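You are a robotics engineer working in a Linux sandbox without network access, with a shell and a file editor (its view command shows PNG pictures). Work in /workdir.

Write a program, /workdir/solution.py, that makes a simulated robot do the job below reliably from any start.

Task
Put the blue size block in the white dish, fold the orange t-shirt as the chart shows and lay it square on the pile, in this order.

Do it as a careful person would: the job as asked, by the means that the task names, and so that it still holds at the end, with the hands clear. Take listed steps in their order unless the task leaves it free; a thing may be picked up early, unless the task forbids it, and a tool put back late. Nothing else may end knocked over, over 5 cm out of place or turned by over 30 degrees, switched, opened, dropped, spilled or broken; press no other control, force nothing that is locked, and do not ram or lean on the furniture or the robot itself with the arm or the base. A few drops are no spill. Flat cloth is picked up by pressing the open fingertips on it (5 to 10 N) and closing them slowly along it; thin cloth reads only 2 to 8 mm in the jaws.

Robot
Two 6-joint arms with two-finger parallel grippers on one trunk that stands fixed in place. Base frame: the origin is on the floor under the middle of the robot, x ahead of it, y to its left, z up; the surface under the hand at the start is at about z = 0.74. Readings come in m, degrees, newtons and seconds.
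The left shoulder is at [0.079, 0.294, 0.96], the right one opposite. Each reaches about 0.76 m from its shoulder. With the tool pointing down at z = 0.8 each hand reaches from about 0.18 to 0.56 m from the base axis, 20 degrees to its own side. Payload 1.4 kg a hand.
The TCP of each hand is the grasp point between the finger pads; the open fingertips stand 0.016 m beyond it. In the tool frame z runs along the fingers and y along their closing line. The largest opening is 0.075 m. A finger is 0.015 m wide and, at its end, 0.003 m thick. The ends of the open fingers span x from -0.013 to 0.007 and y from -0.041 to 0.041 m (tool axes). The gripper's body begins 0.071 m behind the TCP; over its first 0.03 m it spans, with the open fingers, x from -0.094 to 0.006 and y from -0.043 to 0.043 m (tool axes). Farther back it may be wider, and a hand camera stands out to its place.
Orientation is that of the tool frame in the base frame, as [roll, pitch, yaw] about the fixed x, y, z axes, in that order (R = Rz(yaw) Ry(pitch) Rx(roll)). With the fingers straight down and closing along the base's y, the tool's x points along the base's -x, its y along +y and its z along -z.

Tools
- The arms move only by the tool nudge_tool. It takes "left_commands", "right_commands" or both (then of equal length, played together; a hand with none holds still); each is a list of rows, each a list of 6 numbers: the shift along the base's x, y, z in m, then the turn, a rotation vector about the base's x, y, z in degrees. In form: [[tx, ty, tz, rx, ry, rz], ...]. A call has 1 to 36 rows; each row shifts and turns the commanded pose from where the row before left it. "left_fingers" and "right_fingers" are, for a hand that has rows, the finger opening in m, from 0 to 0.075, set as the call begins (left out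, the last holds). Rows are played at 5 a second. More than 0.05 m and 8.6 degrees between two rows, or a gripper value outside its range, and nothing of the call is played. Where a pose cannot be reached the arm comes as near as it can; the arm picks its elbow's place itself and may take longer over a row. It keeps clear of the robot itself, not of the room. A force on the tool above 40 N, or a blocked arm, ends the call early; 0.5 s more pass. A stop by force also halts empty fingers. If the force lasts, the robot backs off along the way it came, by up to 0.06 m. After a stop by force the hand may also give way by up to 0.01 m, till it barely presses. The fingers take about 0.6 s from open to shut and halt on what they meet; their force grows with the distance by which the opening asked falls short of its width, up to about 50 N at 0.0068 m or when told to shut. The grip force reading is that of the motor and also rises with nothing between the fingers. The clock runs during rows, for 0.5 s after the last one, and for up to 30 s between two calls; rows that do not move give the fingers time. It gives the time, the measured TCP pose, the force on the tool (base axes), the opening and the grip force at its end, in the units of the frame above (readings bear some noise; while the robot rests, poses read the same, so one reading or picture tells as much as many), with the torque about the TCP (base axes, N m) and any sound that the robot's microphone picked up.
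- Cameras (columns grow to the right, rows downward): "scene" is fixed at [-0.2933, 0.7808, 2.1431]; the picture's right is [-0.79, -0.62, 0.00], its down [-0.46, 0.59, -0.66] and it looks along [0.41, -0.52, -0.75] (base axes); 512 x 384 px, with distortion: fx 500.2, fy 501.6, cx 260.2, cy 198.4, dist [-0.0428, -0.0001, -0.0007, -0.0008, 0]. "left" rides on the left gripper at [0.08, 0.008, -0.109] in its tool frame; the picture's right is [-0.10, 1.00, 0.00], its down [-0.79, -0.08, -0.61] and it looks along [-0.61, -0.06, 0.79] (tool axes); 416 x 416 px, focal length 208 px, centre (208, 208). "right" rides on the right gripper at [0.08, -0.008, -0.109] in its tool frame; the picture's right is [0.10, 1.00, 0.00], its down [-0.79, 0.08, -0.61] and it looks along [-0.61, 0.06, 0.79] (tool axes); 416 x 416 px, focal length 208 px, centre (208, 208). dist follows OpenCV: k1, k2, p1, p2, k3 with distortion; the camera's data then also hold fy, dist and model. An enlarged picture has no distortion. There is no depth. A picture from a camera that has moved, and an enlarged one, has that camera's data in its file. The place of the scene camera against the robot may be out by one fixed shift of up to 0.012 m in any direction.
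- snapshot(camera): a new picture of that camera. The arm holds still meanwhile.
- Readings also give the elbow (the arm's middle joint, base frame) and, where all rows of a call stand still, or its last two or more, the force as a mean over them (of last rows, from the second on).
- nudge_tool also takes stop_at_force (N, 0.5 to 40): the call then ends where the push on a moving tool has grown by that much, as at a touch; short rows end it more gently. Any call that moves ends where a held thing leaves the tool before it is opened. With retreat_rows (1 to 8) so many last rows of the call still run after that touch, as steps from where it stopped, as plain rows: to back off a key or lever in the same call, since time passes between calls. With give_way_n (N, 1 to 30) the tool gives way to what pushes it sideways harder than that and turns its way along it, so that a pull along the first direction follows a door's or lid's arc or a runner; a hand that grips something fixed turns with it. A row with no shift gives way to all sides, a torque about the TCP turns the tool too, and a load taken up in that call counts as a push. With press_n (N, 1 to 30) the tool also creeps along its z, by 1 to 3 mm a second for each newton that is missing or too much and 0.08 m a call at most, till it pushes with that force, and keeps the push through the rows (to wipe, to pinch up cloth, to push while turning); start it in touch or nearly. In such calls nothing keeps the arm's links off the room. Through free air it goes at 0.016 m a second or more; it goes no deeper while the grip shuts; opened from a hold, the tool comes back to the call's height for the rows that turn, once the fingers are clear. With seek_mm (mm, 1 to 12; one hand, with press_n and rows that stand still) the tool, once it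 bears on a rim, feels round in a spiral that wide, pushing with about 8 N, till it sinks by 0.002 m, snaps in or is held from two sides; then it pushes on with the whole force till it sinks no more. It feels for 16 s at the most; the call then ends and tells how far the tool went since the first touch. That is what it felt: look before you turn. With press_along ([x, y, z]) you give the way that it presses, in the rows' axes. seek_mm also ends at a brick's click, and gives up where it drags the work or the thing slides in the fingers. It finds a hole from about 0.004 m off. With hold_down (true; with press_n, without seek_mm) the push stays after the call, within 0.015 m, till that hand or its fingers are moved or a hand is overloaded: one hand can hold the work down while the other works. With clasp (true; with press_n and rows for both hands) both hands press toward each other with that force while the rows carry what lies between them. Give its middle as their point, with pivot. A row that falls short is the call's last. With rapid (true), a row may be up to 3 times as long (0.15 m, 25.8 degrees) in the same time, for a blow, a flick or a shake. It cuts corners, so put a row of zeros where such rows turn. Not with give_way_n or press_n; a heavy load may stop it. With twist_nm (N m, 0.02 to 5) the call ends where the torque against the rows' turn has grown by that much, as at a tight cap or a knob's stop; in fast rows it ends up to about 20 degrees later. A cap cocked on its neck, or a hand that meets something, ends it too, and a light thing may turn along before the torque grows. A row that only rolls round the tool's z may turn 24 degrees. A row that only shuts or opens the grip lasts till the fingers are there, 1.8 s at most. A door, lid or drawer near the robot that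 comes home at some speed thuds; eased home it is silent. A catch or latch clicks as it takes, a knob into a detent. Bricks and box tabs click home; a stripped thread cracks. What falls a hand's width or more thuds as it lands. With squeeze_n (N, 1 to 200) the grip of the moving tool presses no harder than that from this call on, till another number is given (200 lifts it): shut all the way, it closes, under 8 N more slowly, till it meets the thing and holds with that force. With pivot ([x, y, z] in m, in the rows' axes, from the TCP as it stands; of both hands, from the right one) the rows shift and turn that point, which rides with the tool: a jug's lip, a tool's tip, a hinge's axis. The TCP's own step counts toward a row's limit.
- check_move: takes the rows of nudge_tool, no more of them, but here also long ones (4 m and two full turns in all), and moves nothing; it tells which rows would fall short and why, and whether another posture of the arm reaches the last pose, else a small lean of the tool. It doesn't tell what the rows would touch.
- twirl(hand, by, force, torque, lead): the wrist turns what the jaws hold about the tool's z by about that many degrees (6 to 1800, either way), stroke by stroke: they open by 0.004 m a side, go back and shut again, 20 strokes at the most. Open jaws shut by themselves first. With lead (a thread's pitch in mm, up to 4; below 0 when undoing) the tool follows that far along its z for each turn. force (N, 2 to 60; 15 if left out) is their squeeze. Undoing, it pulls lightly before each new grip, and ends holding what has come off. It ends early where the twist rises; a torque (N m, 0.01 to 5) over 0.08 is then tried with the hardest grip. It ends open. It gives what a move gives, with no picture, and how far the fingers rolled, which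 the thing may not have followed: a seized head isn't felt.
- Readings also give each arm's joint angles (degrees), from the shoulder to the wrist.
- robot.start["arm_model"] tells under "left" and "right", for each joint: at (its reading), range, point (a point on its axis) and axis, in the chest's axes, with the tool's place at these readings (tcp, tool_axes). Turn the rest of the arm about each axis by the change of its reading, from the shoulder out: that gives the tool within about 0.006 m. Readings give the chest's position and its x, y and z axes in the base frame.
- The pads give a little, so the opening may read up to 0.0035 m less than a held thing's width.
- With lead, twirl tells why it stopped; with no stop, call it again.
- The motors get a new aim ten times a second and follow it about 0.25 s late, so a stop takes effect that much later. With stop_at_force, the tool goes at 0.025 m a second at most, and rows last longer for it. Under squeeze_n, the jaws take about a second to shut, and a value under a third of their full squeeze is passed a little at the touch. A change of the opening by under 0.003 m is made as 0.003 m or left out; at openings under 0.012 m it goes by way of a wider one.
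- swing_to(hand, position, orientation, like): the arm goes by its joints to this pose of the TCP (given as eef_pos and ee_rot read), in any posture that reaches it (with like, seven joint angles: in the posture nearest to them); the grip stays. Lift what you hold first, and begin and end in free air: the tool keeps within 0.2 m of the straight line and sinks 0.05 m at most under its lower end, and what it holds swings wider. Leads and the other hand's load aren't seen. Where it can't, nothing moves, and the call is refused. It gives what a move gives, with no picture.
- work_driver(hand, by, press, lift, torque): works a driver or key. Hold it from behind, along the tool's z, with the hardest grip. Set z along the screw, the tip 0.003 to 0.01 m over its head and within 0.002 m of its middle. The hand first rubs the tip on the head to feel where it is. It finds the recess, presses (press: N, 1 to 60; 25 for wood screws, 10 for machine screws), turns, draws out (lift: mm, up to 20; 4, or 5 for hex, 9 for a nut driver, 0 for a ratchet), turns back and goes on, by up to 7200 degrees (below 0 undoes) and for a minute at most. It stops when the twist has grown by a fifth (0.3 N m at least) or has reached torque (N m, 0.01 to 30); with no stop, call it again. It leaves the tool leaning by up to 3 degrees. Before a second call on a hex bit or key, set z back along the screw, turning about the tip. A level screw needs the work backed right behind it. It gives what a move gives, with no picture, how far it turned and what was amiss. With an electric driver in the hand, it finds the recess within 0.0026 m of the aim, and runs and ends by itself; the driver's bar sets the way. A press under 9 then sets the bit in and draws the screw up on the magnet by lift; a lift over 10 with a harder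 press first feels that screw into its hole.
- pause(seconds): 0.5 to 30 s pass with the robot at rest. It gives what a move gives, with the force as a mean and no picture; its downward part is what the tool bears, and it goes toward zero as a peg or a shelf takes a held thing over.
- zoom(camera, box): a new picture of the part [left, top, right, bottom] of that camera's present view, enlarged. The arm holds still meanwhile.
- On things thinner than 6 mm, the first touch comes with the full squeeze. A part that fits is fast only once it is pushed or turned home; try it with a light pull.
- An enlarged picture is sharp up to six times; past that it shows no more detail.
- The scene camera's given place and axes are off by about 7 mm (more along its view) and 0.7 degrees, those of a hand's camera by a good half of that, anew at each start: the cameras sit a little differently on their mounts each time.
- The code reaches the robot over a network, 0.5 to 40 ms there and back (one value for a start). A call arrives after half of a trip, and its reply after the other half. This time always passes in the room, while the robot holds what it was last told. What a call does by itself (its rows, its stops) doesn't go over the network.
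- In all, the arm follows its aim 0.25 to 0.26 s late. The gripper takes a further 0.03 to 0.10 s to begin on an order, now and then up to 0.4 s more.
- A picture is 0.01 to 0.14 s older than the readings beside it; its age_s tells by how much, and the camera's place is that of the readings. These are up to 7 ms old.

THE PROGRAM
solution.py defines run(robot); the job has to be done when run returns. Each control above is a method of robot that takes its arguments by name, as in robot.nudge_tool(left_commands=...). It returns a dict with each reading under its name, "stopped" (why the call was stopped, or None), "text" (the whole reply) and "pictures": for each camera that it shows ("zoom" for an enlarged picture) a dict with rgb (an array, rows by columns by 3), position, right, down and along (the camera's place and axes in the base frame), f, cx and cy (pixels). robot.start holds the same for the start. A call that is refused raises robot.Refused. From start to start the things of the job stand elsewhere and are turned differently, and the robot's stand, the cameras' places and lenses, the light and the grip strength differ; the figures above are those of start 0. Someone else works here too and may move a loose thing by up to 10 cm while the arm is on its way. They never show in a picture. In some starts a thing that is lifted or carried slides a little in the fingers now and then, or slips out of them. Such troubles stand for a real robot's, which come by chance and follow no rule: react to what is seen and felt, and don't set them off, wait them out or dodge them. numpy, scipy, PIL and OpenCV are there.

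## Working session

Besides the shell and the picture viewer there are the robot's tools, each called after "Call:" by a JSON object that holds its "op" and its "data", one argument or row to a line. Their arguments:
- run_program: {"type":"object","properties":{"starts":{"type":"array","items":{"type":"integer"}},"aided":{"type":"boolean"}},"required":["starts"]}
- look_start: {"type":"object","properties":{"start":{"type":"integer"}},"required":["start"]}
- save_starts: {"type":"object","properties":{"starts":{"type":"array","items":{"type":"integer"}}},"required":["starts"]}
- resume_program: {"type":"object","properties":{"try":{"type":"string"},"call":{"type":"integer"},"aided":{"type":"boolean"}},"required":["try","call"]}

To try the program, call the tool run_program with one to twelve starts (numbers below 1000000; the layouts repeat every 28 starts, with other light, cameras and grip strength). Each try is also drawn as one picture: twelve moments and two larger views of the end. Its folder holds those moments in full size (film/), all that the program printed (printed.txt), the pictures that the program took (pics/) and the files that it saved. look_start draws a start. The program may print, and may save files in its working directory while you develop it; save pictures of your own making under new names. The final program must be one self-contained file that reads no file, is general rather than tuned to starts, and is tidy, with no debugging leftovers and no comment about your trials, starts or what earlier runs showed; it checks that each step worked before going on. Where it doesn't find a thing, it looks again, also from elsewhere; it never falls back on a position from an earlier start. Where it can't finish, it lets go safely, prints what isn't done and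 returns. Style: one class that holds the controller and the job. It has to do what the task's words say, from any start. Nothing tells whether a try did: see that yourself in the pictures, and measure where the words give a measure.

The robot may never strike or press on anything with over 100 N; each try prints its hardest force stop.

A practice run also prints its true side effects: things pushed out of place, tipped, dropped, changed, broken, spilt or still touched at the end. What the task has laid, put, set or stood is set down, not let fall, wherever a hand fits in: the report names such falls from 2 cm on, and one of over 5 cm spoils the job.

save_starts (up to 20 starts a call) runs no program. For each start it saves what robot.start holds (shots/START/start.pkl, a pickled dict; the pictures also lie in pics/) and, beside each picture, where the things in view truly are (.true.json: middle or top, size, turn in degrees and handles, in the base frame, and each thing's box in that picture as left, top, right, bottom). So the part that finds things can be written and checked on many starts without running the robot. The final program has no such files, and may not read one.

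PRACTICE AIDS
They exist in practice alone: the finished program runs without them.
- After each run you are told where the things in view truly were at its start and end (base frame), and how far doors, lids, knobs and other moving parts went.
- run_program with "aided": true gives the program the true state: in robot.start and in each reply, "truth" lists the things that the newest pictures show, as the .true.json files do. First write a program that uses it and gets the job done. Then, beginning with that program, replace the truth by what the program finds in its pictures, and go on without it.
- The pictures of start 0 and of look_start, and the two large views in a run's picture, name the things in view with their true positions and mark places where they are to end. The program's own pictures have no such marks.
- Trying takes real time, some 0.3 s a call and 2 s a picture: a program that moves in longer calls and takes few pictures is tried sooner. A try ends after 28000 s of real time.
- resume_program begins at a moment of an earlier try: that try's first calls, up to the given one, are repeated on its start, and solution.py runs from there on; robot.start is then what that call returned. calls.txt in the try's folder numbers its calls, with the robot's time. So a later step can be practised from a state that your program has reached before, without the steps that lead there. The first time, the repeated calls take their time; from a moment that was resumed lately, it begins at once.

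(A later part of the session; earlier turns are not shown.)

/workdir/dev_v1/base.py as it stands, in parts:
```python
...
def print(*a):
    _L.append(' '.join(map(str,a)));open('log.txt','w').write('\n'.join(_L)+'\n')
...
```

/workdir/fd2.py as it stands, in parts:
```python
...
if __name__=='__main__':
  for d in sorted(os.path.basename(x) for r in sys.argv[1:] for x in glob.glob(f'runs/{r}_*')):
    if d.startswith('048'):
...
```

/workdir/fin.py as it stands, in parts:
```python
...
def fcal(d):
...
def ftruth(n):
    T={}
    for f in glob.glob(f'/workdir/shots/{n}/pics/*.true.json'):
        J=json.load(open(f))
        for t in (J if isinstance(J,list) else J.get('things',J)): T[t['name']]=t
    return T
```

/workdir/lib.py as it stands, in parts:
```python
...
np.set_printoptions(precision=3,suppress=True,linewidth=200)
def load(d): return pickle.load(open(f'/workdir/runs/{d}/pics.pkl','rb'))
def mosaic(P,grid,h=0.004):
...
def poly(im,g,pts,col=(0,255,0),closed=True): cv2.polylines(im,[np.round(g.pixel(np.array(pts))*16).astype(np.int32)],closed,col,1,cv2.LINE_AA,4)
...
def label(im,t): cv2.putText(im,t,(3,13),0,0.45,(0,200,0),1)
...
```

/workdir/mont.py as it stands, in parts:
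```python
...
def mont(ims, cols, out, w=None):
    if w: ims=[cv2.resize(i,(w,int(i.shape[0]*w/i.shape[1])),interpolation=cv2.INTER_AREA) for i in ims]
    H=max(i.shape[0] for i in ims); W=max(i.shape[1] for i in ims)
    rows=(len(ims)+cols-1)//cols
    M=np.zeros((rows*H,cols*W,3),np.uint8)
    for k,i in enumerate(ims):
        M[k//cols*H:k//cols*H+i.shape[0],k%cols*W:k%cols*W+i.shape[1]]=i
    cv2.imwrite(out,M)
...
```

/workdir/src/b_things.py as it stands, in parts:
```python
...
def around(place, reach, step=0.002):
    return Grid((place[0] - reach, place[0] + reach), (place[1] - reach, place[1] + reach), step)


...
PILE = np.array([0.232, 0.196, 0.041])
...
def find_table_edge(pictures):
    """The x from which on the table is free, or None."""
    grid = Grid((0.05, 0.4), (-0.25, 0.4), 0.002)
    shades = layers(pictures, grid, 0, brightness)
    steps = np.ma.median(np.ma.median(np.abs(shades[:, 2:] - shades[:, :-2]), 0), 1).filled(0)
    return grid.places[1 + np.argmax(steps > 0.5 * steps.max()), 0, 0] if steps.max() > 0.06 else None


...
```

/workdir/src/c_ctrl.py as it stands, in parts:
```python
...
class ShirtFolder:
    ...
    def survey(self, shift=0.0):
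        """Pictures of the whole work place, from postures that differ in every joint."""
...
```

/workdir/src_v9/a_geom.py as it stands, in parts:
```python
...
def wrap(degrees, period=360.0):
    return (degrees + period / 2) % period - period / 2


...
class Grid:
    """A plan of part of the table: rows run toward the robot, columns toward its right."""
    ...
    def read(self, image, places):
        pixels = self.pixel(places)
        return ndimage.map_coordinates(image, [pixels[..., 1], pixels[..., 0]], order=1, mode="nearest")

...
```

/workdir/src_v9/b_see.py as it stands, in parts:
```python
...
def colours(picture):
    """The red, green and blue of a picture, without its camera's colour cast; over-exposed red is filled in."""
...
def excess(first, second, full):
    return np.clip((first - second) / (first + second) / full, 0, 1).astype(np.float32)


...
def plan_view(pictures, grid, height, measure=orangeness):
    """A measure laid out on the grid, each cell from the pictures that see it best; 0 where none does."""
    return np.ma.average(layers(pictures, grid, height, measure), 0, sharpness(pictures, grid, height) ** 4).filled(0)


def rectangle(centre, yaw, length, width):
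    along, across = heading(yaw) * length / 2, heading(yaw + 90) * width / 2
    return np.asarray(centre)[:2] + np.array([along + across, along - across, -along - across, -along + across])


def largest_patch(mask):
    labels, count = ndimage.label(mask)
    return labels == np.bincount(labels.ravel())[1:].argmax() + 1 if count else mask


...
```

```bash
cd /workdir && sleep 100; cat v/fd_a.txt; pgrep -f fd2.py; python3 fd2.py 044 033 2>&1 | tail -30
```

```text
039 102 [ 0.7   -0.203] survey 0.57 e[-2  7] / 0.23 d26 | held 1.75 e[3 7] / 0.37 d23 | after 1.52 e[5 5] / 0.39 d24
039 112 [ 0.57  -0.211] survey 1.54 e[-4  5] / 0.35 d107 | held 2.40 e[-2  5] / 0.52 d23 | after 2.26 e[-2  5] / 0.58 d23
039 118 [ 0.623 -0.213] survey 1.55 e[-1  5] / 0.44 d22 | held 1.86 e[3 5] / 0.47 d30 | after 2.28 e[3 5] / 0.80 d29
039 119 [ 0.622 -0.335] survey 1.29 e[ 0 -3] / 0.75 d22 | held 1.56 e[0 1] / 0.51 d22 | after 1.02 e[0 1] / 0.41 d103
039 121 [ 0.626 -0.211] survey 1.33 e[2 5] / 0.39 d28 | held 1.86 e[2 3] / 0.45 d23 | after 1.75 e[2 3] / 0.40 d29
039 122 [ 0.598 -0.186] survey 1.10 e[-4 -2] / 0.66 d22 | held 2.04 e[0 0] / 0.71 d22 | after 1.67 e[0 2] / 0.40 d102
039 124 [ 0.532 -0.239] survey 2.11 e[0 1] / 0.36 d23 | held 2.39 e[-2  3] / 0.62 d106 | after 2.21 e[0 3] / 0.53 d106
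039 126 [ 0.6   -0.139] survey 1.23 e[-2  3] / 0.23 d33 | held 1.96 e[0 1] / 0.47 d24 | after 2.13 e[0 1] / 0.38 d24
039 127 [ 0.6  -0.28] survey 1.04 e[-4  2] / 0.37 d23 | held 1.64 e[ 2 -2] / 0.58 d22 | after 2.17 e[ 2 -2] / 0.54 d27
039 128 [ 0.584 -0.155] survey 1.24 e[0 3] / 0.31 d190 | held 2.22 e[4 3] / 0.50 d107 | after 2.50 e[4 3] / 0.55 d29
039 129 [ 0.593 -0.245] survey 1.16 e[-3  5] / 0.27 d23 | held 1.78 e[-1  3] / 0.44 d25 | after 2.37 e[1 3] / 0.64 d23
039 131 [ 0.637 -0.224] survey 1.23 e[-1  0] / 0.58 d23 | held 1.80 e[-1  0] / 0.87 d23 | after 1.86 e[-1  0] / 0.44 d23
048 170 [ 0.694 -0.183] survey 0.33 e[-10  -1] / 0.17 d217 | held  | after 
048 174 [ 0.623 -0.213] survey 1.79 e[5 1] / 0.42 d23 | held 0.99 e[5 1] / 0.54 d25 | after 1.85 e[5 1] / 0.42 d23
Traceback (most recent call last):
  File "/workdir/fd2.py", line 23, in <module>
    P,c=fcal(d);t=np.array(ftruth(int(d.split('start')[1]))['white dish']['top']);B=P[16:22] if len(P)>48 else []
                           ~~~~~~~~~~~~~~~~~~~~~~~~~~~~~~~~~~~~~~~~~~~~~~^^^^^^^
KeyError: 'top'
033 30 [ 0.694 -0.183] survey 0.31 e[-10   1] / 0.18 d22 | held 1.55 e[-5  4] / 0.57 d25 | after 1.98 e[-3  2] / 0.48 d23
033 33 [ 0.54  -0.166] survey 1.36 e[0 4] / 0.51 d22 | held 2.42 e[0 6] / 0.62 d22 | after 2.37 e[0 4] / 0.87 d22
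033 34 [ 0.623 -0.213] survey 1.65 e[1 3] / 0.39 d24 | held 2.18 e[3 3] / 0.48 d30 | after 2.49 e[3 3] / 0.78 d27
033 36 [ 0.596 -0.114] survey 1.29 e[6 6] / 0.32 d25 | held 1.25 e[0 4] / 0.54 d29 | after 1.50 e[0 4] / 0.65 d28
033 37 [ 0.626 -0.211] survey 1.03 e[-2 -1] / 0.42 d23 | held 1.70 e[2 1] / 0.51 d23 | after 1.76 e[ 2 -1] / 0.52 d23
033 38 [ 0.598 -0.186] survey 0.88 e[-6  4] / 0.34 d246 | held 2.00 e[2 4] / 0.36 d104 | after 1.91 e[2 4] / 0.42 d104
033 41 [ 0.546 -0.32 ] survey 1.28 e[-6  4] / 0.25 d23 | held 2.11 e[0 6] / 0.41 d23 | after 1.93 e[0 6] / 0.34 d105
033 42 [ 0.6   -0.139] survey 1.52 e[-4  1] / 0.27 d25 | held 2.11 e[-2 -1] / 0.68 d23 | after 1.76 e[-2 -1] / 0.28 d24
033 45 [ 0.593 -0.245] survey 1.71 e[3 3] / 0.39 d25 | held 2.11 e[3 5] / 0.51 d105 | after 2.18 e[3 5] / 0.67 d23
033 56 [ 0.57  -0.211] survey 0.95 e[-2  3] / 0.32 d350 | held 1.72 e[0 5] / 0.42 d23 | after 2.22 e[2 5] / 0.67 d23
033 63 [ 0.622 -0.335] survey 1.26 e[ 0 -1] / 0.42 d22 | held 1.24 e[0 1] / 0.41 d147 | after 1.32 e[2 1] / 0.37 d104
033 74 [ 0.7   -0.203] survey 0.82 e[-2  3] / 0.27 d25 | held 2.34 e[2 5] / 0.47 d23 | after 1.94 e[2 5] / 0.47 d105
044 140 [ 0.57  -0.211] survey 1.42 e[0 3] / 0.36 d25 | held 2.51 e[0 5] / 0.41 d23 | after 2.59 e[0 5] / 0.52 d23
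044 141 [ 0.55 -0.18] survey 1.80 e[2 0] / 0.57 d22 | held 2.69 e[0 0] / 0.74 d22 | after 2.54 e[0 0] / 0.57 d22
044 143 [ 0.587 -0.16 ] survey 1.31 e[-3  0] / 0.33 d22 | held 2.08 e[-1  0] / 0.73 d22 | after 2.29 e[ 1 -2] / 0.64 d23
044 144 [ 0.56  -0.222] survey 1.84 e[4 0] / 0.47 d22 | held 1.77 e[0 0] / 0.58 d103 | after 1.23 e[0 0] / 0.58 d101
044 145 [ 0.54  -0.167] survey 1.51 e[0 1] / 0.44 d23 | held 2.13 e[2 1] / 0.50 d23 | after 2.64 e[2 1] / 0.45 d103
044 147 [ 0.622 -0.335] survey 0.97 e[0 1] / 0.41 d25 | held 1.87 e[ 4 -1] / 0.51 d23 | after 1.55 e[ 4 -1] / 0.37 d100
044 149 [ 0.626 -0.211] survey 1.41 e[-2  1] / 0.34 d23 | held 1.70 e[0 1] / 0.51 d22 | after 1.70 e[0 1] / 0.44 d27
044 151 [ 0.608 -0.232] survey 1.23 e[2 8] / 0.35 d23 | held 2.09 e[2 4] / 0.50 d22 | after 2.25 e[2 6] / 0.81 d22
044 153 [ 0.546 -0.32 ] survey 1.76 e[0 0] / 0.38 d22 | held 2.52 e[2 2] / 0.56 d23 | after 2.53 e[2 2] / 0.45 d24
044 155 [ 0.6  -0.28] survey 1.52 e[ 4 -2] / 0.40 d30 | held 2.12 e[2 0] / 0.48 d100 | after 2.00 e[ 2 -2] / 0.43 d27
044 157 [ 0.593 -0.245] survey 1.04 e[-1  5] / 0.33 d23 | held 1.87 e[5 3] / 0.40 d25 | after 2.36 e[5 3] / 0.62 d24
044 158 [ 0.7   -0.203] survey 0.94 e[2 5] / 0.27 d23 | held 2.25 e[4 5] / 0.48 d23 | after 1.94 e[4 5] / 0.42 d22
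```

```bash
cd /workdir && sed -i "s/: T\[t\['name'\]\]=t/: T[('pile' if t['centre'][2]>0.76 else 'pile0') if t['name'].startswith('folded o') else t['name']+('_top' if 'top' in t else '')]=t/" fin.py && sed -i "s/\['white dish'\]\['top'\]/['white dish_top']['top']/" fd2.py && python3 - <<'EOF'
import re
s=open('/workdir/fd2.py').read()
s=s.replace("glob.glob(f'runs/{r}_*')","glob.glob(f'runs/{r}*')")
open('/workdir/fd2.py','w').write(s)
EOF
(python3 fd2.py 048_start18 048_start20 048_start21 048_start22 > v/fd_a.txt 2>&1 &) ; python3 fd2.py 048_start23 048_start24 048_start25 048_start26 048_start27 2>&1 | tail; sleep 5; cat v/fd_a.txt
```

```text
048 23 [ 0.593 -0.216] survey 1.61 e[5 4] / 0.43 d26 | held 1.87 e[5 0] / 0.50 d105 | after 1.93 e[5 0] / 0.56 d28
048 24 [ 0.546 -0.23 ] survey 1.88 e[4 2] / 0.39 d27 | held 2.51 e[2 0] / 0.47 d22 | after 2.32 e[2 0] / 0.49 d101
048 25 [ 0.65 -0.38] survey 0.80 e[0 2] / 0.36 d102 | held 2.16 e[0 2] / 0.56 d28 | after 1.76 e[0 2] / 0.51 d22
048 26 [ 0.642 -0.213] survey 1.18 e[-4  5] / 0.42 d22 | held 2.04 e[-2  3] / 0.69 d22 | after 1.99 e[-2  3] / 0.41 d22
048 27 [ 0.64  -0.158] survey 0.96 e[-6  4] / 0.34 d32 | held 1.50 e[0 2] / 0.49 d24 | after 2.07 e[0 2] / 0.58 d23
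048 180 [ 0.532 -0.239] survey 1.87 e[-2 -1] / 0.45 d23 | held 2.50 e[ 0 -1] / 0.63 d102 | after 2.77 e[ 0 -1] / 0.50 d102
048 184 [ 0.584 -0.155] survey 1.10 e[-2  1] / 0.31 d23 | held 1.87 e[2 1] / 0.53 d23 | after 2.04 e[ 4 -1] / 0.52 d26
048 20 [ 0.657 -0.152] survey 0.63 e[1 2] / 0.40 d25 | held 2.27 e[3 0] / 0.82 d22 | after 2.63 e[3 0] / 0.73 d28
048 21 [ 0.653 -0.32 ] survey 0.53 e[3 0] / 0.33 d22 | held 1.36 e[3 0] / 0.28 d23 | after 1.81 e[3 0] / 0.52 d25
048 22 [ 0.661 -0.215] survey 0.96 e[1 5] / 0.34 d23 | held 2.15 e[3 3] / 0.70 d22 | after 2.34 e[3 5] / 0.65 d23
```

```bash
cd /workdir && cat t13.py; cat m2.py; cat > fe.py <<'EOF'
from fin import *
ims=[]
for d in sorted((os.path.basename(x) for r in sys.argv[2:] for x in glob.glob(f'runs/{r}*')),key=lambda s:int(s.split('start')[1])):
    P,c=fcal(d);n=int(d.split('start')[1])
    if len(P)==48 and all(P[i]['hand']!=P[i+1]['hand'] for i in range(47)): continue
    T=ftruth(n);pl=T['pile'];ctr=np.array(pl['centre'][:2]);yaw=wrap(pl['yaw']+90,180)
    g=around(ctr,0.18,0.001);L=P[-3:]
    im=mosaic(L[:1],g,0.052)
    poly(im,g,rectangle(ctr,yaw,.244,.215));poly(im,g,rectangle(ctr,yaw,.244+.036,.215+.036),(255,255,0));label(im,d)
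    ims.append(im)
while len(ims)%4: ims.append(np.zeros_like(ims[0]))
cv2.imwrite(sys.argv[1],np.vstack([np.hstack(ims[i:i+4]) for i in range(0,len(ims),4)]))
EOF
python3 fe.py v/a.png 048
```

```text
"""t13.py out step cols run.. : final views in the true pile frame"""
from lib import *
out,step,cols=sys.argv[1],float(sys.argv[2]),int(sys.argv[3]);ims=[]
exec(open('t7.py').read().split('ims=[]')[1].split('for a in')[0])
for r in sys.argv[4:]:
  for d in sorted(glob.glob(f'runs/{r}' if 'start' in r else f'runs/{r}_*'),key=lambda d:int(d.split('start')[1]) if os.path.isdir(d) else 0):
    if not os.path.exists(d+'/pics.pkl'): continue
    A=load(d[5:]);P=[p for p in A if p['tag']=='done' and p['hand']=='right'][-3:]
    if not P: continue
    p=P[-1]['truth']['pile'];F=Frame(p['centre'][:2],wrap(p['yaw']+90,180));g=FG(F,(-.15,.15),(-.16,.17),step);im=mosaic(P,g,0.058)
    poly(im,g,F.place(rectangle((0,0),0,0.215,0.244)));im=np.ascontiguousarray(np.rot90(im,-1));label(im,d[14:]);ims.append(im)
mont(ims,cols,out)
"""m2.py RUN [starts]: final placement by truth: edges beyond the pile's (mm): left,right(u) near,far(v)"""
from lib import *
import re
mm=lambda a:(np.array(a)*1000).round().astype(int).tolist()
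r=sys.argv[1];D=[f'{r}_start{s}' for s in sys.argv[2:]] or sorted([d[5:-1] for d in glob.glob(f'runs/{r}_start*/')],key=lambda d:int(d.split('start')[1]))
for d in D:
    ST=pickle.load(open(f'runs/{d}/states.pkl','rb'));T=ST[max(ST)]['truth'];L=open(f'runs/{d}/log.txt').read().split('\n')
    if not any(' done ' in l for l in L): print(d[4:],'not done');continue
    t,p=T['orange t-shirt'],T['pile'];F=Frame(p['centre'][:2],wrap(p['yaw']+90,180))
    z=[]
    for i,l in enumerate(L):
        if l.startswith('PINCH packet'):
            h=l.split('] ')[1][0];m=re.search(r'\| '+h+r' \[\s*\S+\s+\S+\s+(\S+?)\s*\].*? t(-?\d+)',L[i-2]);z.append(f"{h}{float(m[1])*1000-740:.0f}/{l.split('] ')[1].split()[1]}")
    e=[l for l in L if l.startswith('END')][-1];ln=re.search(r'\] \S+ (\S+)',e)[1]
    c=F.uv(np.array(t['corners']));c=c[np.lexsort((c[:,0]>0,c[:,1]>0))]
    print(d[4:],'mid',mm(F.uv(t['centre'])),'N',mm(F.uv(t['neck'])),'out',*[mm(np.abs(x)-[.1075,.122]) for x in c],'top',mm(t['top_z']),'len',ln,*z)
```

View /workdir/v/a.png

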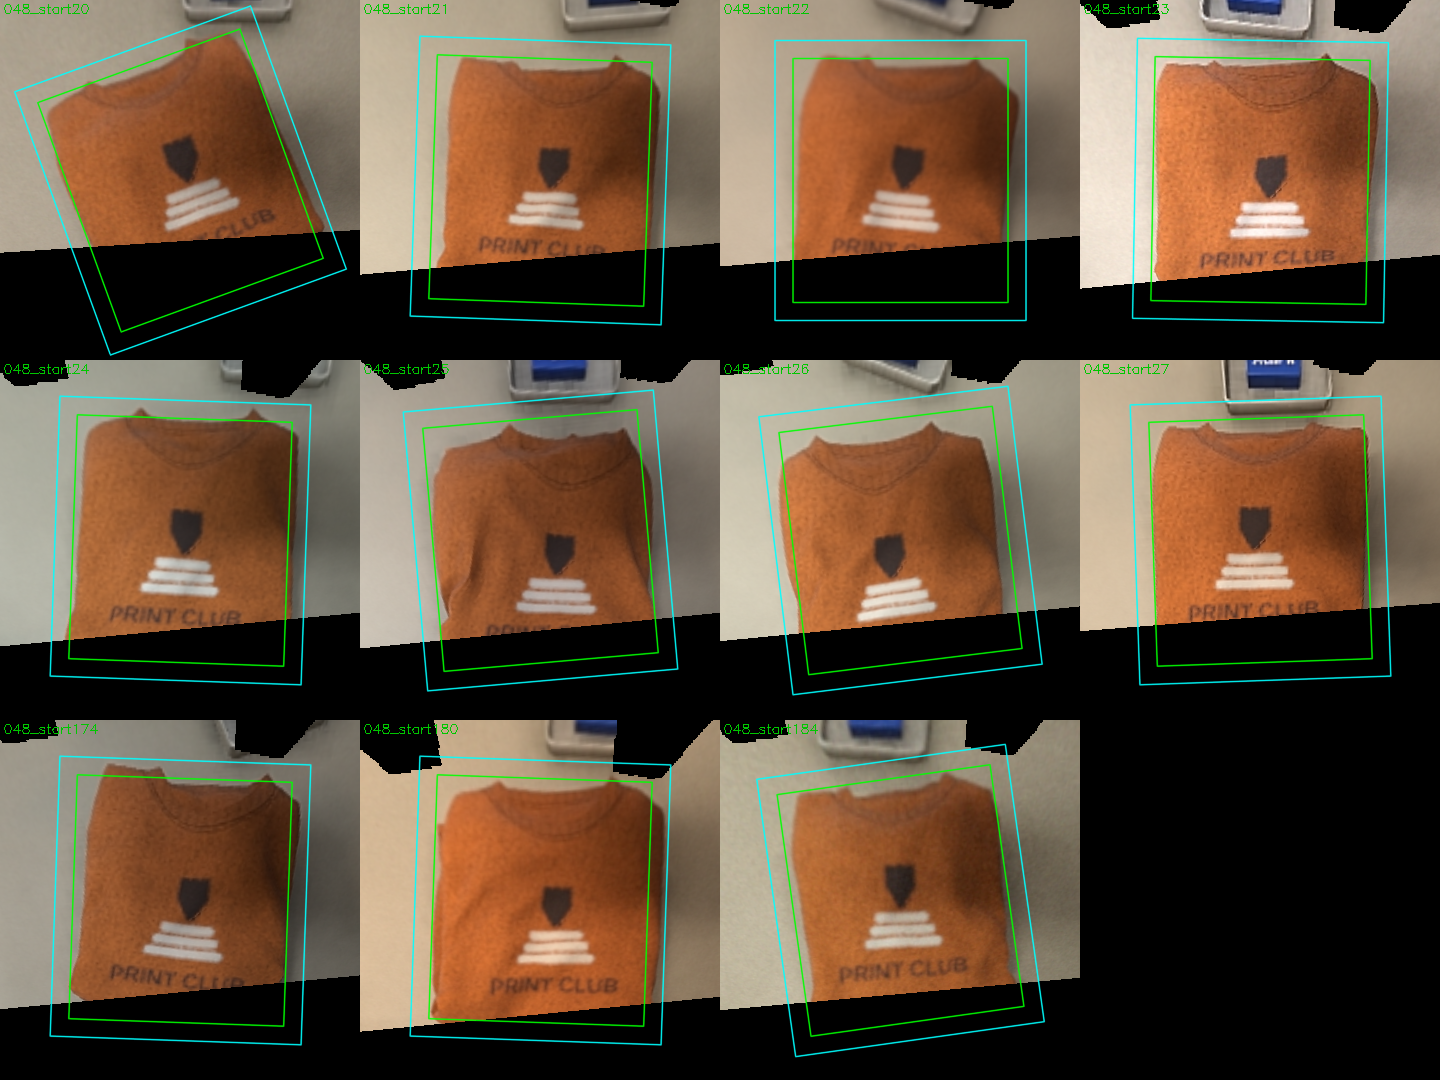

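```bash
cd /workdir && sed -i 's/im=mosaic(L\[:1\],g,0.052)/im=mosaic(L[1:],g,0.052)/' fe.py && python3 fe.py v/a.png 048 && python3 -c "
from fin import *
T=ftruth(25)
for k,v in T.items(): print(k,{a:b for a,b in v.items() if a not in('box','name')})"
```

```text
blue size block {'centre': [0.402, -0.352, 0.791], 'size': [0.06, 0.034, 0.02], 'yaw': -81.0, 'tilt': 0, 'foot_top_z': [0.781, 0.801]}
white dish_top {'top': [0.65, -0.38, 0.744], 'size': [0.11, 0.076], 'yaw': -90.0}
orange t-shirt {'centre': [0.437, 0.018, 0.762], 'corners': [[0.304, 0.098, 0.744], [0.366, -0.08, 0.755], [0.509, -0.069, 0.747], [0.541, 0.104, 0.742]], 'top_z': 0.807, 'own_corners': [[0.393, 0.001, 0.746], [0.408, 0.014, 0.741], [0.499, -0.032, 0.741], [0.316, 0.104, 0.744]], 'lies_open': 0.21, 'neck': [0.493, 0.088, 0.742]}
pile {'centre': [0.437, -0.352, 0.771], 'size': [0.215, 0.244, 0.021], 'yaw': -85.0, 'tilt': 0, 'foot_top_z': [0.761, 0.781]}
pile0 {'centre': [0.449, -0.345, 0.75], 'size': [0.215, 0.244, 0.021], 'yaw': -88.0, 'tilt': 0, 'foot_top_z': [0.738, 0.762]}
```

View /workdir/v/a.png

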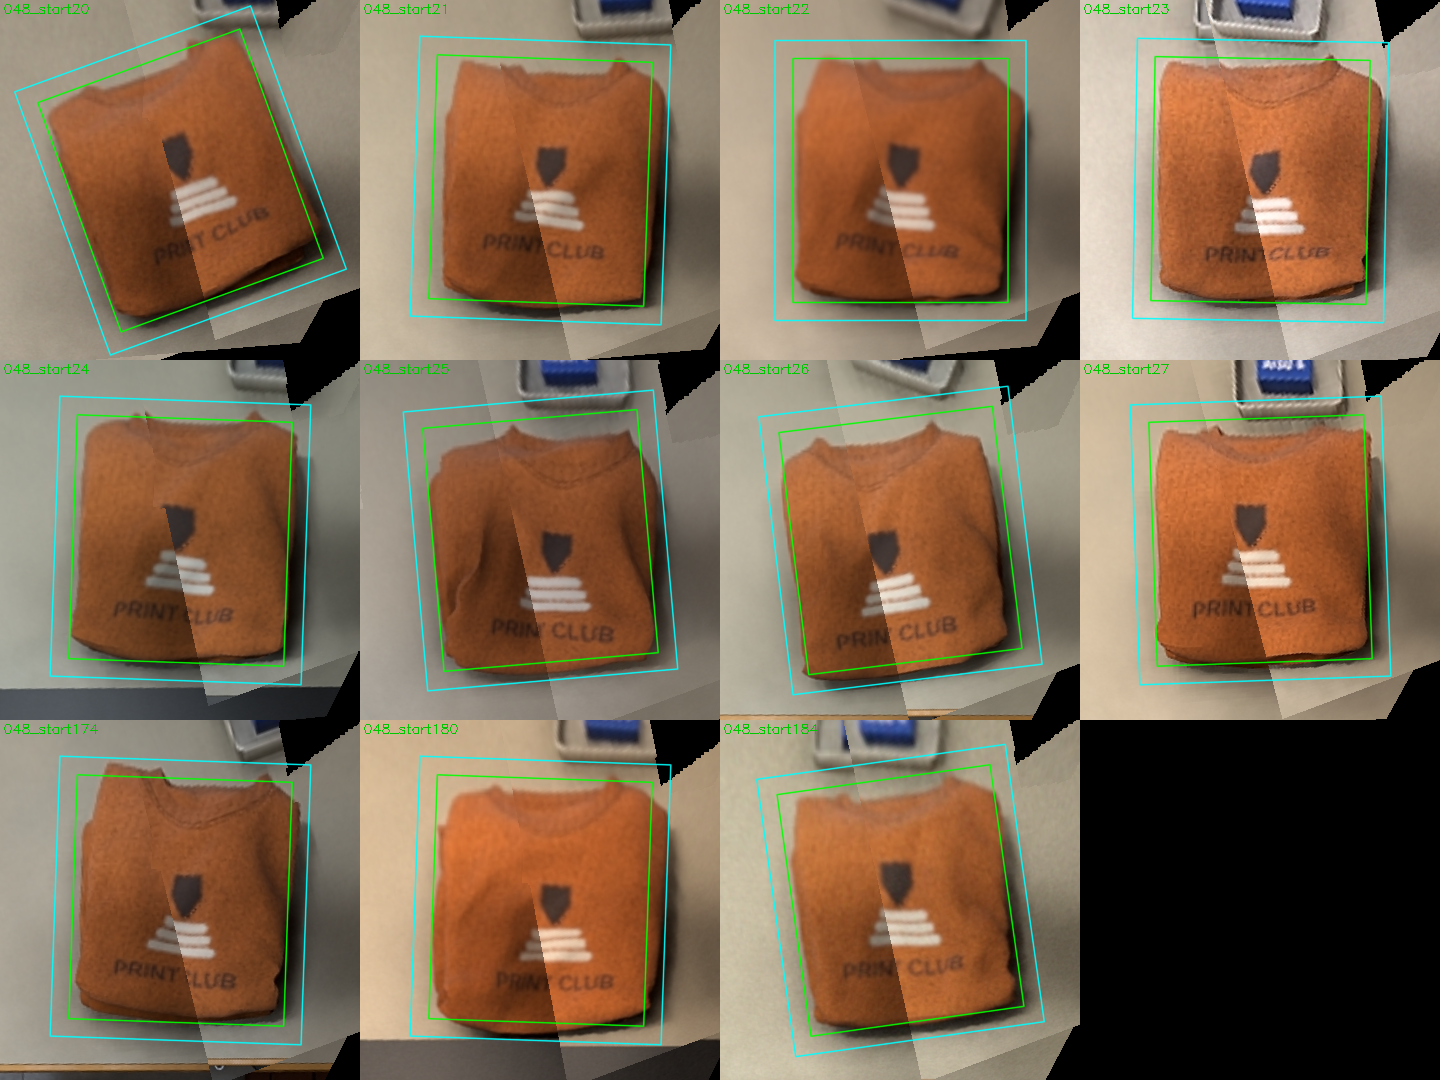

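View /workdir/runs/048_start25/film.png

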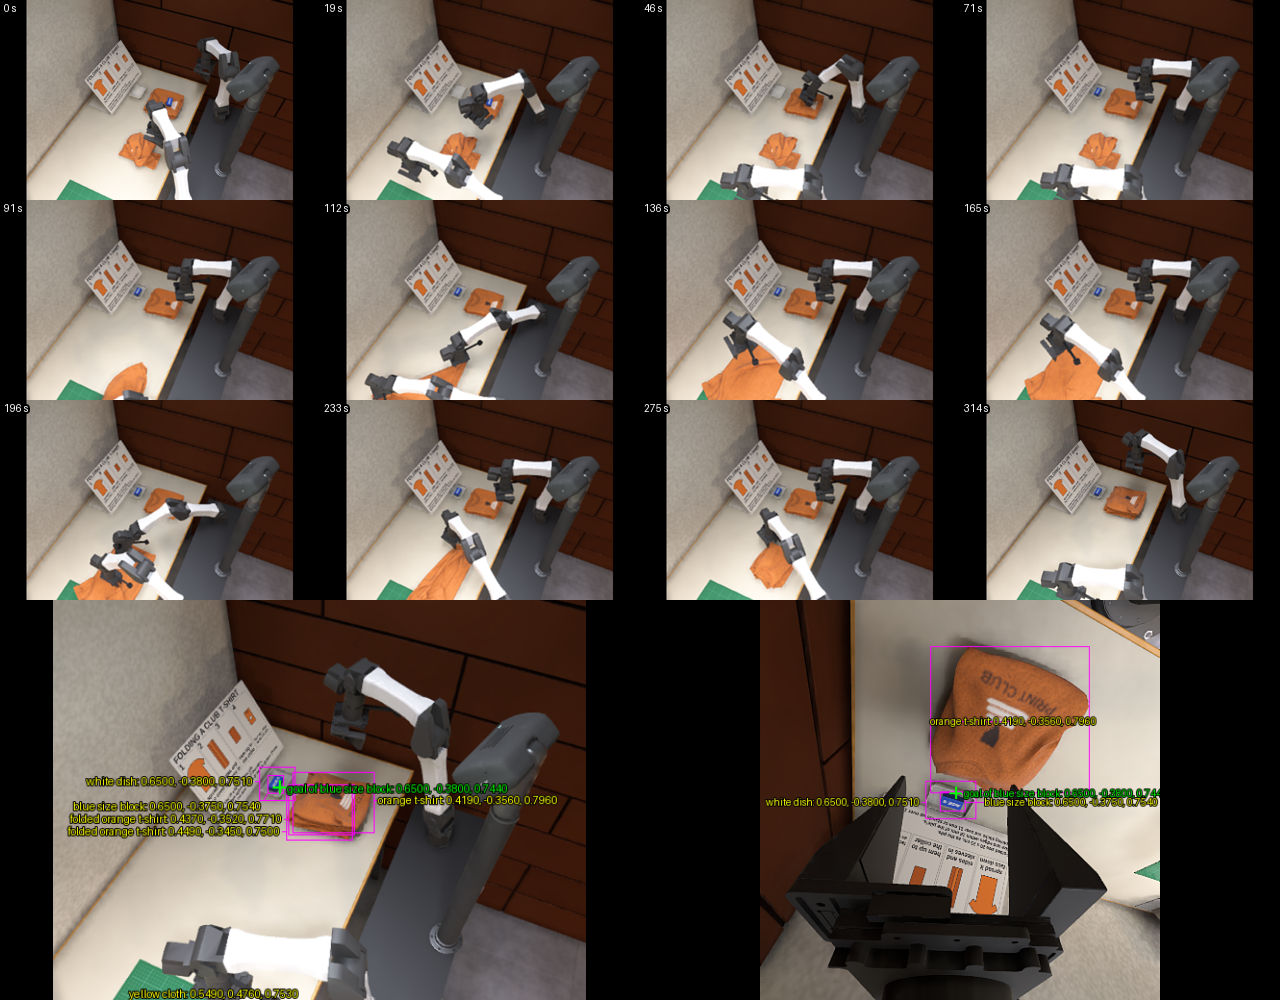

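```bash
cd /workdir && cat > fy.py <<'EOF'
from fin import *
d=sys.argv[1];P,c=fcal(d);g=Grid((0.15,0.8),(-0.15,0.75),0.002);ims=[]
print([(i,p['call'],p['hand'][0]) for i,p in enumerate(P)][16:])
def add(Q,t): im=mosaic(Q,g,0.004);label(im,t);ims.append(im)
add(P[:16],'survey')
i=22
while i<len(P)-2:
    if all(p['hand']=='left' for p in P[i:i+3]) and P[i+1]['position'][2]>1.1 and P[i]['position'][2]>1.1 and P[i+2]['position'][2]>1.1: add(P[i:i+3],str(P[i]['call']));i+=3
    else: i+=1
mont(ims,3,'v/a.png')
EOF
python3 fy.py 048_start25; cat yel.py | head -30
```

```text
[(16, 36, 'r'), (17, 38, 'r'), (18, 44, 'r'), (19, 47, 'r'), (20, 53, 'r'), (21, 55, 'r'), (22, 59, 'l'), (23, 69, 'r'), (24, 71, 'r'), (25, 82, 'l'), (26, 91, 'l'), (27, 94, 'l'), (28, 97, 'l'), (29, 108, 'l'), (30, 112, 'l'), (31, 114, 'l'), (32, 116, 'l'), (33, 118, 'l'), (34, 122, 'l'), (35, 135, 'l'), (36, 138, 'l'), (37, 141, 'l'), (38, 148, 'l'), (39, 151, 'l'), (40, 153, 'l'), (41, 156, 'l'), (42, 162, 'r'), (43, 167, 'r'), (44, 173, 'r'), (45, 176, 'r'), (46, 178, 'r'), (47, 180, 'l'), (48, 183, 'l'), (49, 185, 'l'), (50, 187, 'l'), (51, 194, 'r'), (52, 206, 'r'), (53, 208, 'r'), (54, 210, 'r')]
from lib import *
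seen={}
for d in sorted(glob.glob('runs/03[013]_start*')+glob.glob('runs/029_start*')):
    n=int(d.split('start')[1])%28
    if n in seen: continue
    seen[n]=d[5:]
g=Grid((0.1,0.9),(0.3,0.95),0.004)
def yel(p):
    r,gr,b=colours(p);return excess(np.minimum(r,gr*1.2),b,0.24)*(gr>0.7*r)*(r>0.8*gr)
ims=[]
for n in sorted(seen):
    P,T=survey(seen[n]);ST=pickle.load(open(f'runs/{seen[n]}/states.pkl','rb'));st=ST[max(ST)]['state']
    m=largest_patch(ndimage.binary_opening(plan_view(P,g,0.004,yel)>0.6,iterations=2));q=g.places[m]
    pl=T['pile'];
    print(n,'hem_y %.3f edge %.3f'%(st['hem_y'],st['edge']),'yellow',q.min(0) if len(q) else None,q.max(0) if len(q) else None)
    im=mosaic(P,Grid((0.1,0.9),(-0.45,0.9),0.004));label(im,str(n));ims.append(im)
mont(ims,4,'v/a.png')
```

View /workdir/v/a.png

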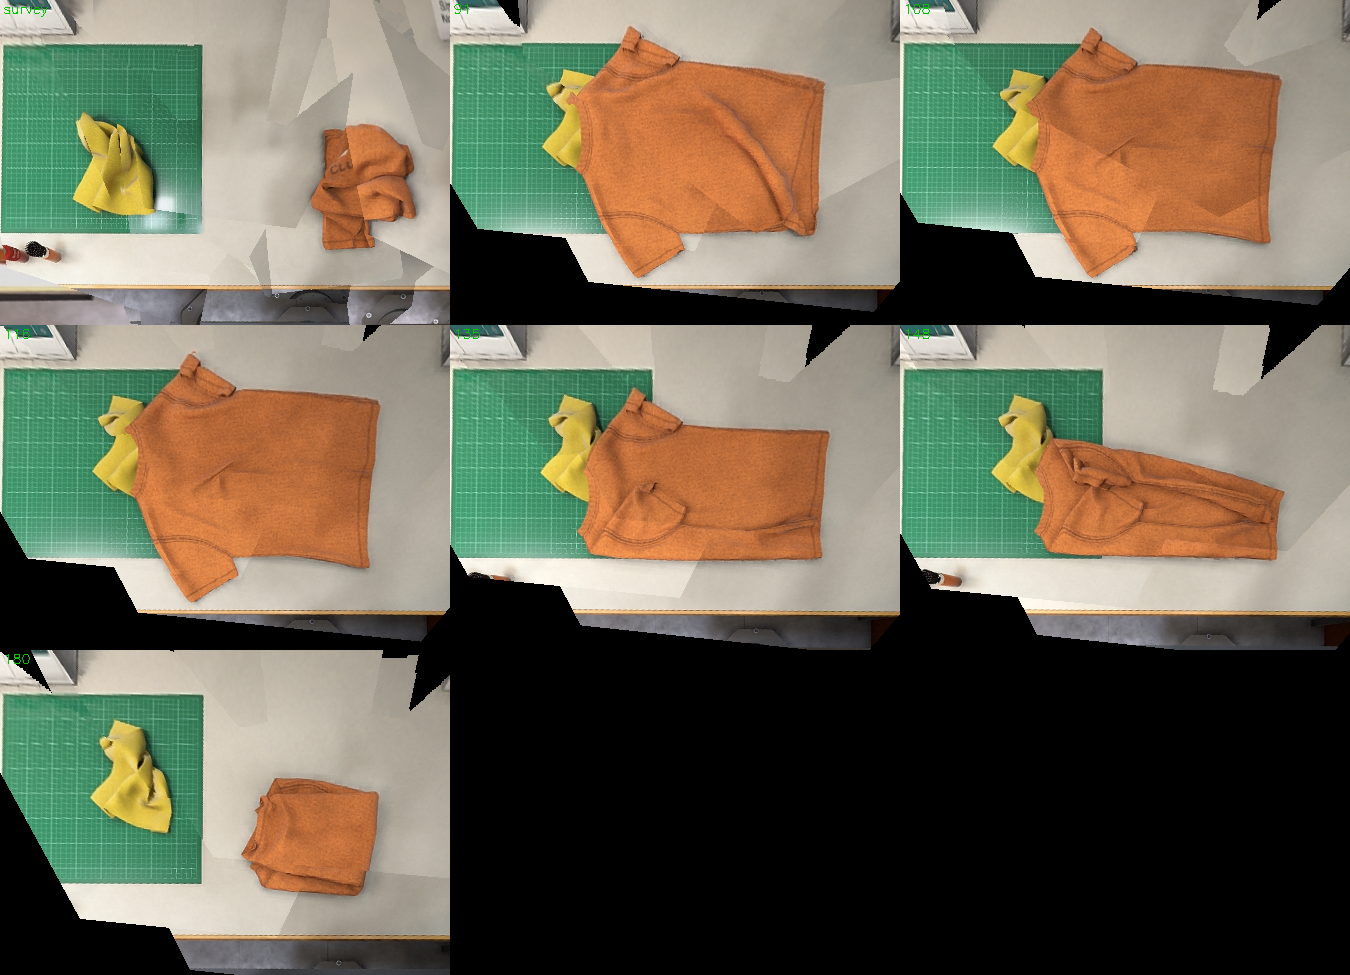

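```bash
cd /workdir && cat > fy2.py <<'EOF'
from fin import *
g=Grid((0.1,0.9),(0.3,0.95),0.004)
def yel(p):
    r,gr,b=colours(p);return excess(np.minimum(r,gr*1.2),b,0.24)*(gr>0.75*r)*(r>0.8*gr)
def Y(P):
    m=ndimage.binary_opening(plan_view(P,g,0.008,yel)>0.6,iterations=2)
    return g.places[largest_patch(m)]
for d in sorted(os.path.basename(x) for r in sys.argv[1:] for x in glob.glob(f'runs/{r}*')):
  try:
    n=int(d.split('start')[1])
    if d[:3]>='048' and not os.path.exists(f'runs/{d}/pics.pkl'):
        A,c=fcal(d);P=A[:16];pl=ftruth(n)['pile'];L=[p for p in A[22:] if p['hand']=='left' and p['position'][2]>1.1]
    else:
        P,T=survey(d);pl=T['pile'];L=[p for p in load(d) if p['hand']=='left' and p['position'][2]>1.1 and p['tag']!='survey']
    fy=rectangle(pl['centre'],wrap(pl['yaw']+90,180),*PILE[:2])[:,1].max();f=max(fy,-.075);hem=f+np.interp(f,(-.055,-.02),(.095,.07))
    a,b=Y(P),Y(L[-6:]);e=find_table_edge(P)
    print(n%28,n,'edge %.2f pile %.3f %.3f free %.3f hem %.3f'%(e,*pl['centre'][:2],fy,hem),'yellow',a.mean(0),'ymin %.3f room %.3f'%(a[:,1].min(),a[:,1].min()-hem),'moved',((b.mean(0)-a.mean(0))*1000).round(),'area %.2f'%(len(b)/len(a)),flush=True)
  except Exception as ex: print(n%28,n,'err',repr(ex)[:50])
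EOF
(python3 fy2.py 048 039 > v/fy_a.txt 2>&1 &) ; python3 fy2.py 044 034 > v/fy_b.txt 2>&1; sleep 20; cat v/fy_a.txt v/fy_b.txt | grep -v Warn| sort -k9,9g
```

```text
18 102 err IndexError('list index out of range')
4 144 err IndexError('index 2 is out of bounds for axis 2 wi
25 25 edge 0.22 pile 0.437 -0.352 free -0.244 hem 0.020 yellow [0.456 0.522] ymin 0.442 room 0.422 moved [ 95. -21.] area 0.66
21 21 edge 0.22 pile 0.420 -0.240 free -0.138 hem 0.020 yellow [0.454 0.617] ymin 0.538 room 0.518 moved [  8. -14.] area 1.12
9 121 edge 0.22 pile 0.399 -0.239 free -0.137 hem 0.020 yellow [0.45  0.621] ymin 0.542 room 0.522 moved [  6. -20.] area 1.18
9 149 edge 0.22 pile 0.399 -0.239 free -0.137 hem 0.020 yellow [0.457 0.623] ymin 0.542 room 0.522 moved [ 1. -1.] area 1.00
4 88 edge 0.16 pile 0.327 -0.253 free -0.131 hem 0.020 yellow [0.353 0.619] ymin 0.542 room 0.522 moved [-2. -6.] area 1.10
23 23 edge 0.17 pile 0.375 -0.218 free -0.118 hem 0.020 yellow [0.416 0.66 ] ymin 0.590 room 0.570 moved [-10.   3.] area 0.63
19 131 edge 0.22 pile 0.403 -0.232 free -0.110 hem 0.020 yellow [0.46 0.67] ymin 0.590 room 0.570 moved [-4. -5.] area 1.07
8 92 edge 0.17 pile 0.348 -0.222 free -0.105 hem 0.020 yellow [0.407 0.666] ymin 0.586 room 0.566 moved [-2.  0.] area 0.98
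10 122 edge 0.17 pile 0.368 -0.225 free -0.103 hem 0.020 yellow [0.404 0.712] ymin 0.638 room 0.618 moved [ 3. -1.] area 0.96
17 101 edge 0.17 pile 0.365 -0.229 free -0.103 hem 0.020 yellow [0.406 0.67 ] ymin 0.590 room 0.570 moved [-1.  0.] area 0.98
17 129 edge 0.17 pile 0.365 -0.229 free -0.103 hem 0.020 yellow [0.403 0.667] ymin 0.590 room 0.570 moved [ 0. -2.] area 1.00
17 157 edge 0.17 pile 0.365 -0.229 free -0.103 hem 0.020 yellow [0.402 0.667] ymin 0.586 room 0.566 moved [-2. -7.] area 1.09
26 26 edge 0.22 pile 0.398 -0.208 free -0.097 hem 0.020 yellow [0.455 0.621] ymin 0.542 room 0.522 moved [  6. -20.] area 1.17
7 119 edge 0.22 pile 0.383 -0.195 free -0.097 hem 0.020 yellow [0.456 0.621] ymin 0.542 room 0.522 moved [  3. -17.] area 1.16
7 147 edge 0.22 pile 0.383 -0.195 free -0.097 hem 0.020 yellow [0.451 0.618] ymin 0.538 room 0.518 moved [ 16. -25.] area 1.19
15 127 edge 0.17 pile 0.378 -0.214 free -0.092 hem 0.020 yellow [0.405 0.618] ymin 0.538 room 0.518 moved [-3. -8.] area 1.10
15 155 edge 0.17 pile 0.378 -0.214 free -0.092 hem 0.020 yellow [0.405 0.617] ymin 0.538 room 0.518 moved [-2. -2.] area 0.98
22 22 edge 0.22 pile 0.423 -0.177 free -0.079 hem 0.020 yellow [0.452 0.721] ymin 0.642 room 0.622 moved [ 3. -3.] area 0.95
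12 124 edge 0.16 pile 0.310 -0.176 free -0.074 hem 0.021 yellow [0.347 0.728] ymin 0.642 room 0.621 moved [ 25. -24.] area 0.59
12 180 edge 0.16 pile 0.310 -0.176 free -0.074 hem 0.021 yellow [0.347 0.723] ymin 0.642 room 0.621 moved [ 25. -22.] area 0.55
16 128 edge 0.17 pile 0.361 -0.185 free -0.072 hem 0.023 yellow [0.403 0.67 ] ymin 0.590 room 0.567 moved [-0. -1.] area 0.97
16 184 edge 0.17 pile 0.361 -0.185 free -0.072 hem 0.023 yellow [0.404 0.668] ymin 0.590 room 0.567 moved [-3. -4.] area 1.05
2 170 edge 0.27 pile 0.454 -0.176 free -0.065 hem 0.030 yellow [0.5   0.718] ymin 0.638 room 0.608 moved [1. 1.] area 1.00
2 86 edge 0.27 pile 0.454 -0.176 free -0.065 hem 0.030 yellow [0.514 0.724] ymin 0.662 room 0.632 moved [-10.  -6.] area 1.43
13 153 edge 0.16 pile 0.308 -0.176 free -0.059 hem 0.036 yellow [0.355 0.619] ymin 0.538 room 0.502 moved [  6. -11.] area 0.96
13 97 edge 0.16 pile 0.308 -0.176 free -0.059 hem 0.036 yellow [0.354 0.62 ] ymin 0.542 room 0.506 moved [  5. -11.] area 1.03
14 126 edge 0.17 pile 0.351 -0.178 free -0.056 hem 0.039 yellow [0.406 0.669] ymin 0.590 room 0.551 moved [  1. -10.] area 1.13
11 151 edge 0.17 pile 0.378 -0.193 free -0.049 hem 0.042 yellow [0.402 0.669] ymin 0.590 room 0.548 moved [-4. -7.] area 1.09
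11 95 edge 0.17 pile 0.378 -0.193 free -0.049 hem 0.042 yellow [0.4   0.666] ymin 0.590 room 0.548 moved [-2. -8.] area 1.11
5 145 edge 0.16 pile 0.313 -0.154 free -0.048 hem 0.042 yellow [0.35  0.723] ymin 0.638 room 0.596 moved [  7. -10.] area 0.85
5 89 edge 0.16 pile 0.313 -0.154 free -0.048 hem 0.042 yellow [0.349 0.726] ymin 0.642 room 0.600 moved [ 10. -12.] area 0.81
27 27 edge 0.22 pile 0.429 -0.140 free -0.038 hem 0.045 yellow [0.453 0.719] ymin 0.642 room 0.597 moved [1. 0.] area 0.98
24 24 edge 0.16 pile 0.317 -0.127 free -0.025 hem 0.049 yellow [0.352 0.729] ymin 0.642 room 0.593 moved [ 12. -12.] area 0.78
1 141 edge 0.16 pile 0.322 -0.149 free -0.021 hem 0.050 yellow [0.353 0.731] ymin 0.642 room 0.592 moved [ 12. -14.] area 0.77
1 85 edge 0.16 pile 0.322 -0.149 free -0.021 hem 0.050 yellow [0.348 0.728] ymin 0.642 room 0.592 moved [  8. -11.] area 0.84
6 118 edge 0.22 pile 0.390 -0.121 free -0.019 hem 0.051 yellow [0.455 0.719] ymin 0.642 room 0.591 moved [-1.  2.] area 1.03
6 174 edge 0.22 pile 0.390 -0.121 free -0.019 hem 0.051 yellow [0.46  0.723] ymin 0.642 room 0.591 moved [-1.  2.] area 1.00
6 90 edge 0.22 pile 0.390 -0.121 free -0.019 hem 0.051 yellow [0.458 0.711] ymin 0.638 room 0.587 moved [-7.  9.] area 1.39
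3 143 edge 0.17 pile 0.357 -0.109 free 0.016 hem 0.086 yellow [0.403 0.721] ymin 0.638 room 0.552 moved [ 4. -4.] area 0.96
3 87 edge 0.17 pile 0.357 -0.109 free 0.016 hem 0.086 yellow [0.402 0.725] ymin 0.642 room 0.556 moved [  2. -17.] area 1.05
20 20 edge 0.22 pile 0.418 -0.091 free 0.041 hem 0.111 yellow [0.457 0.723] ymin 0.642 room 0.531 moved [ -1. -13.] area 1.15
0 112 edge 0.16 pile 0.319 -0.051 free 0.060 hem 0.130 yellow [0.348 0.732] ymin 0.642 room 0.512 moved [  4. -19.] area 0.97
0 140 edge 0.16 pile 0.319 -0.051 free 0.060 hem 0.130 yellow [0.345 0.728] ymin 0.642 room 0.512 moved [  4. -18.] area 1.01
0 84 edge 0.16 pile 0.319 -0.051 free 0.060 hem 0.130 yellow [0.348 0.73 ] ymin 0.642 room 0.512 moved [ 5. -9.] area 0.87
18 102 edge 0.27 pile 0.459 -0.064 free 0.062 hem 0.132 yellow [0.504 0.713] ymin 0.634 room 0.502 moved [-3. -5.] area 1.08
18 158 edge 0.27 pile 0.459 -0.064 free 0.062 hem 0.132 yellow [0.508 0.717] ymin 0.638 room 0.506 moved [ -1. -13.] area 1.15
```

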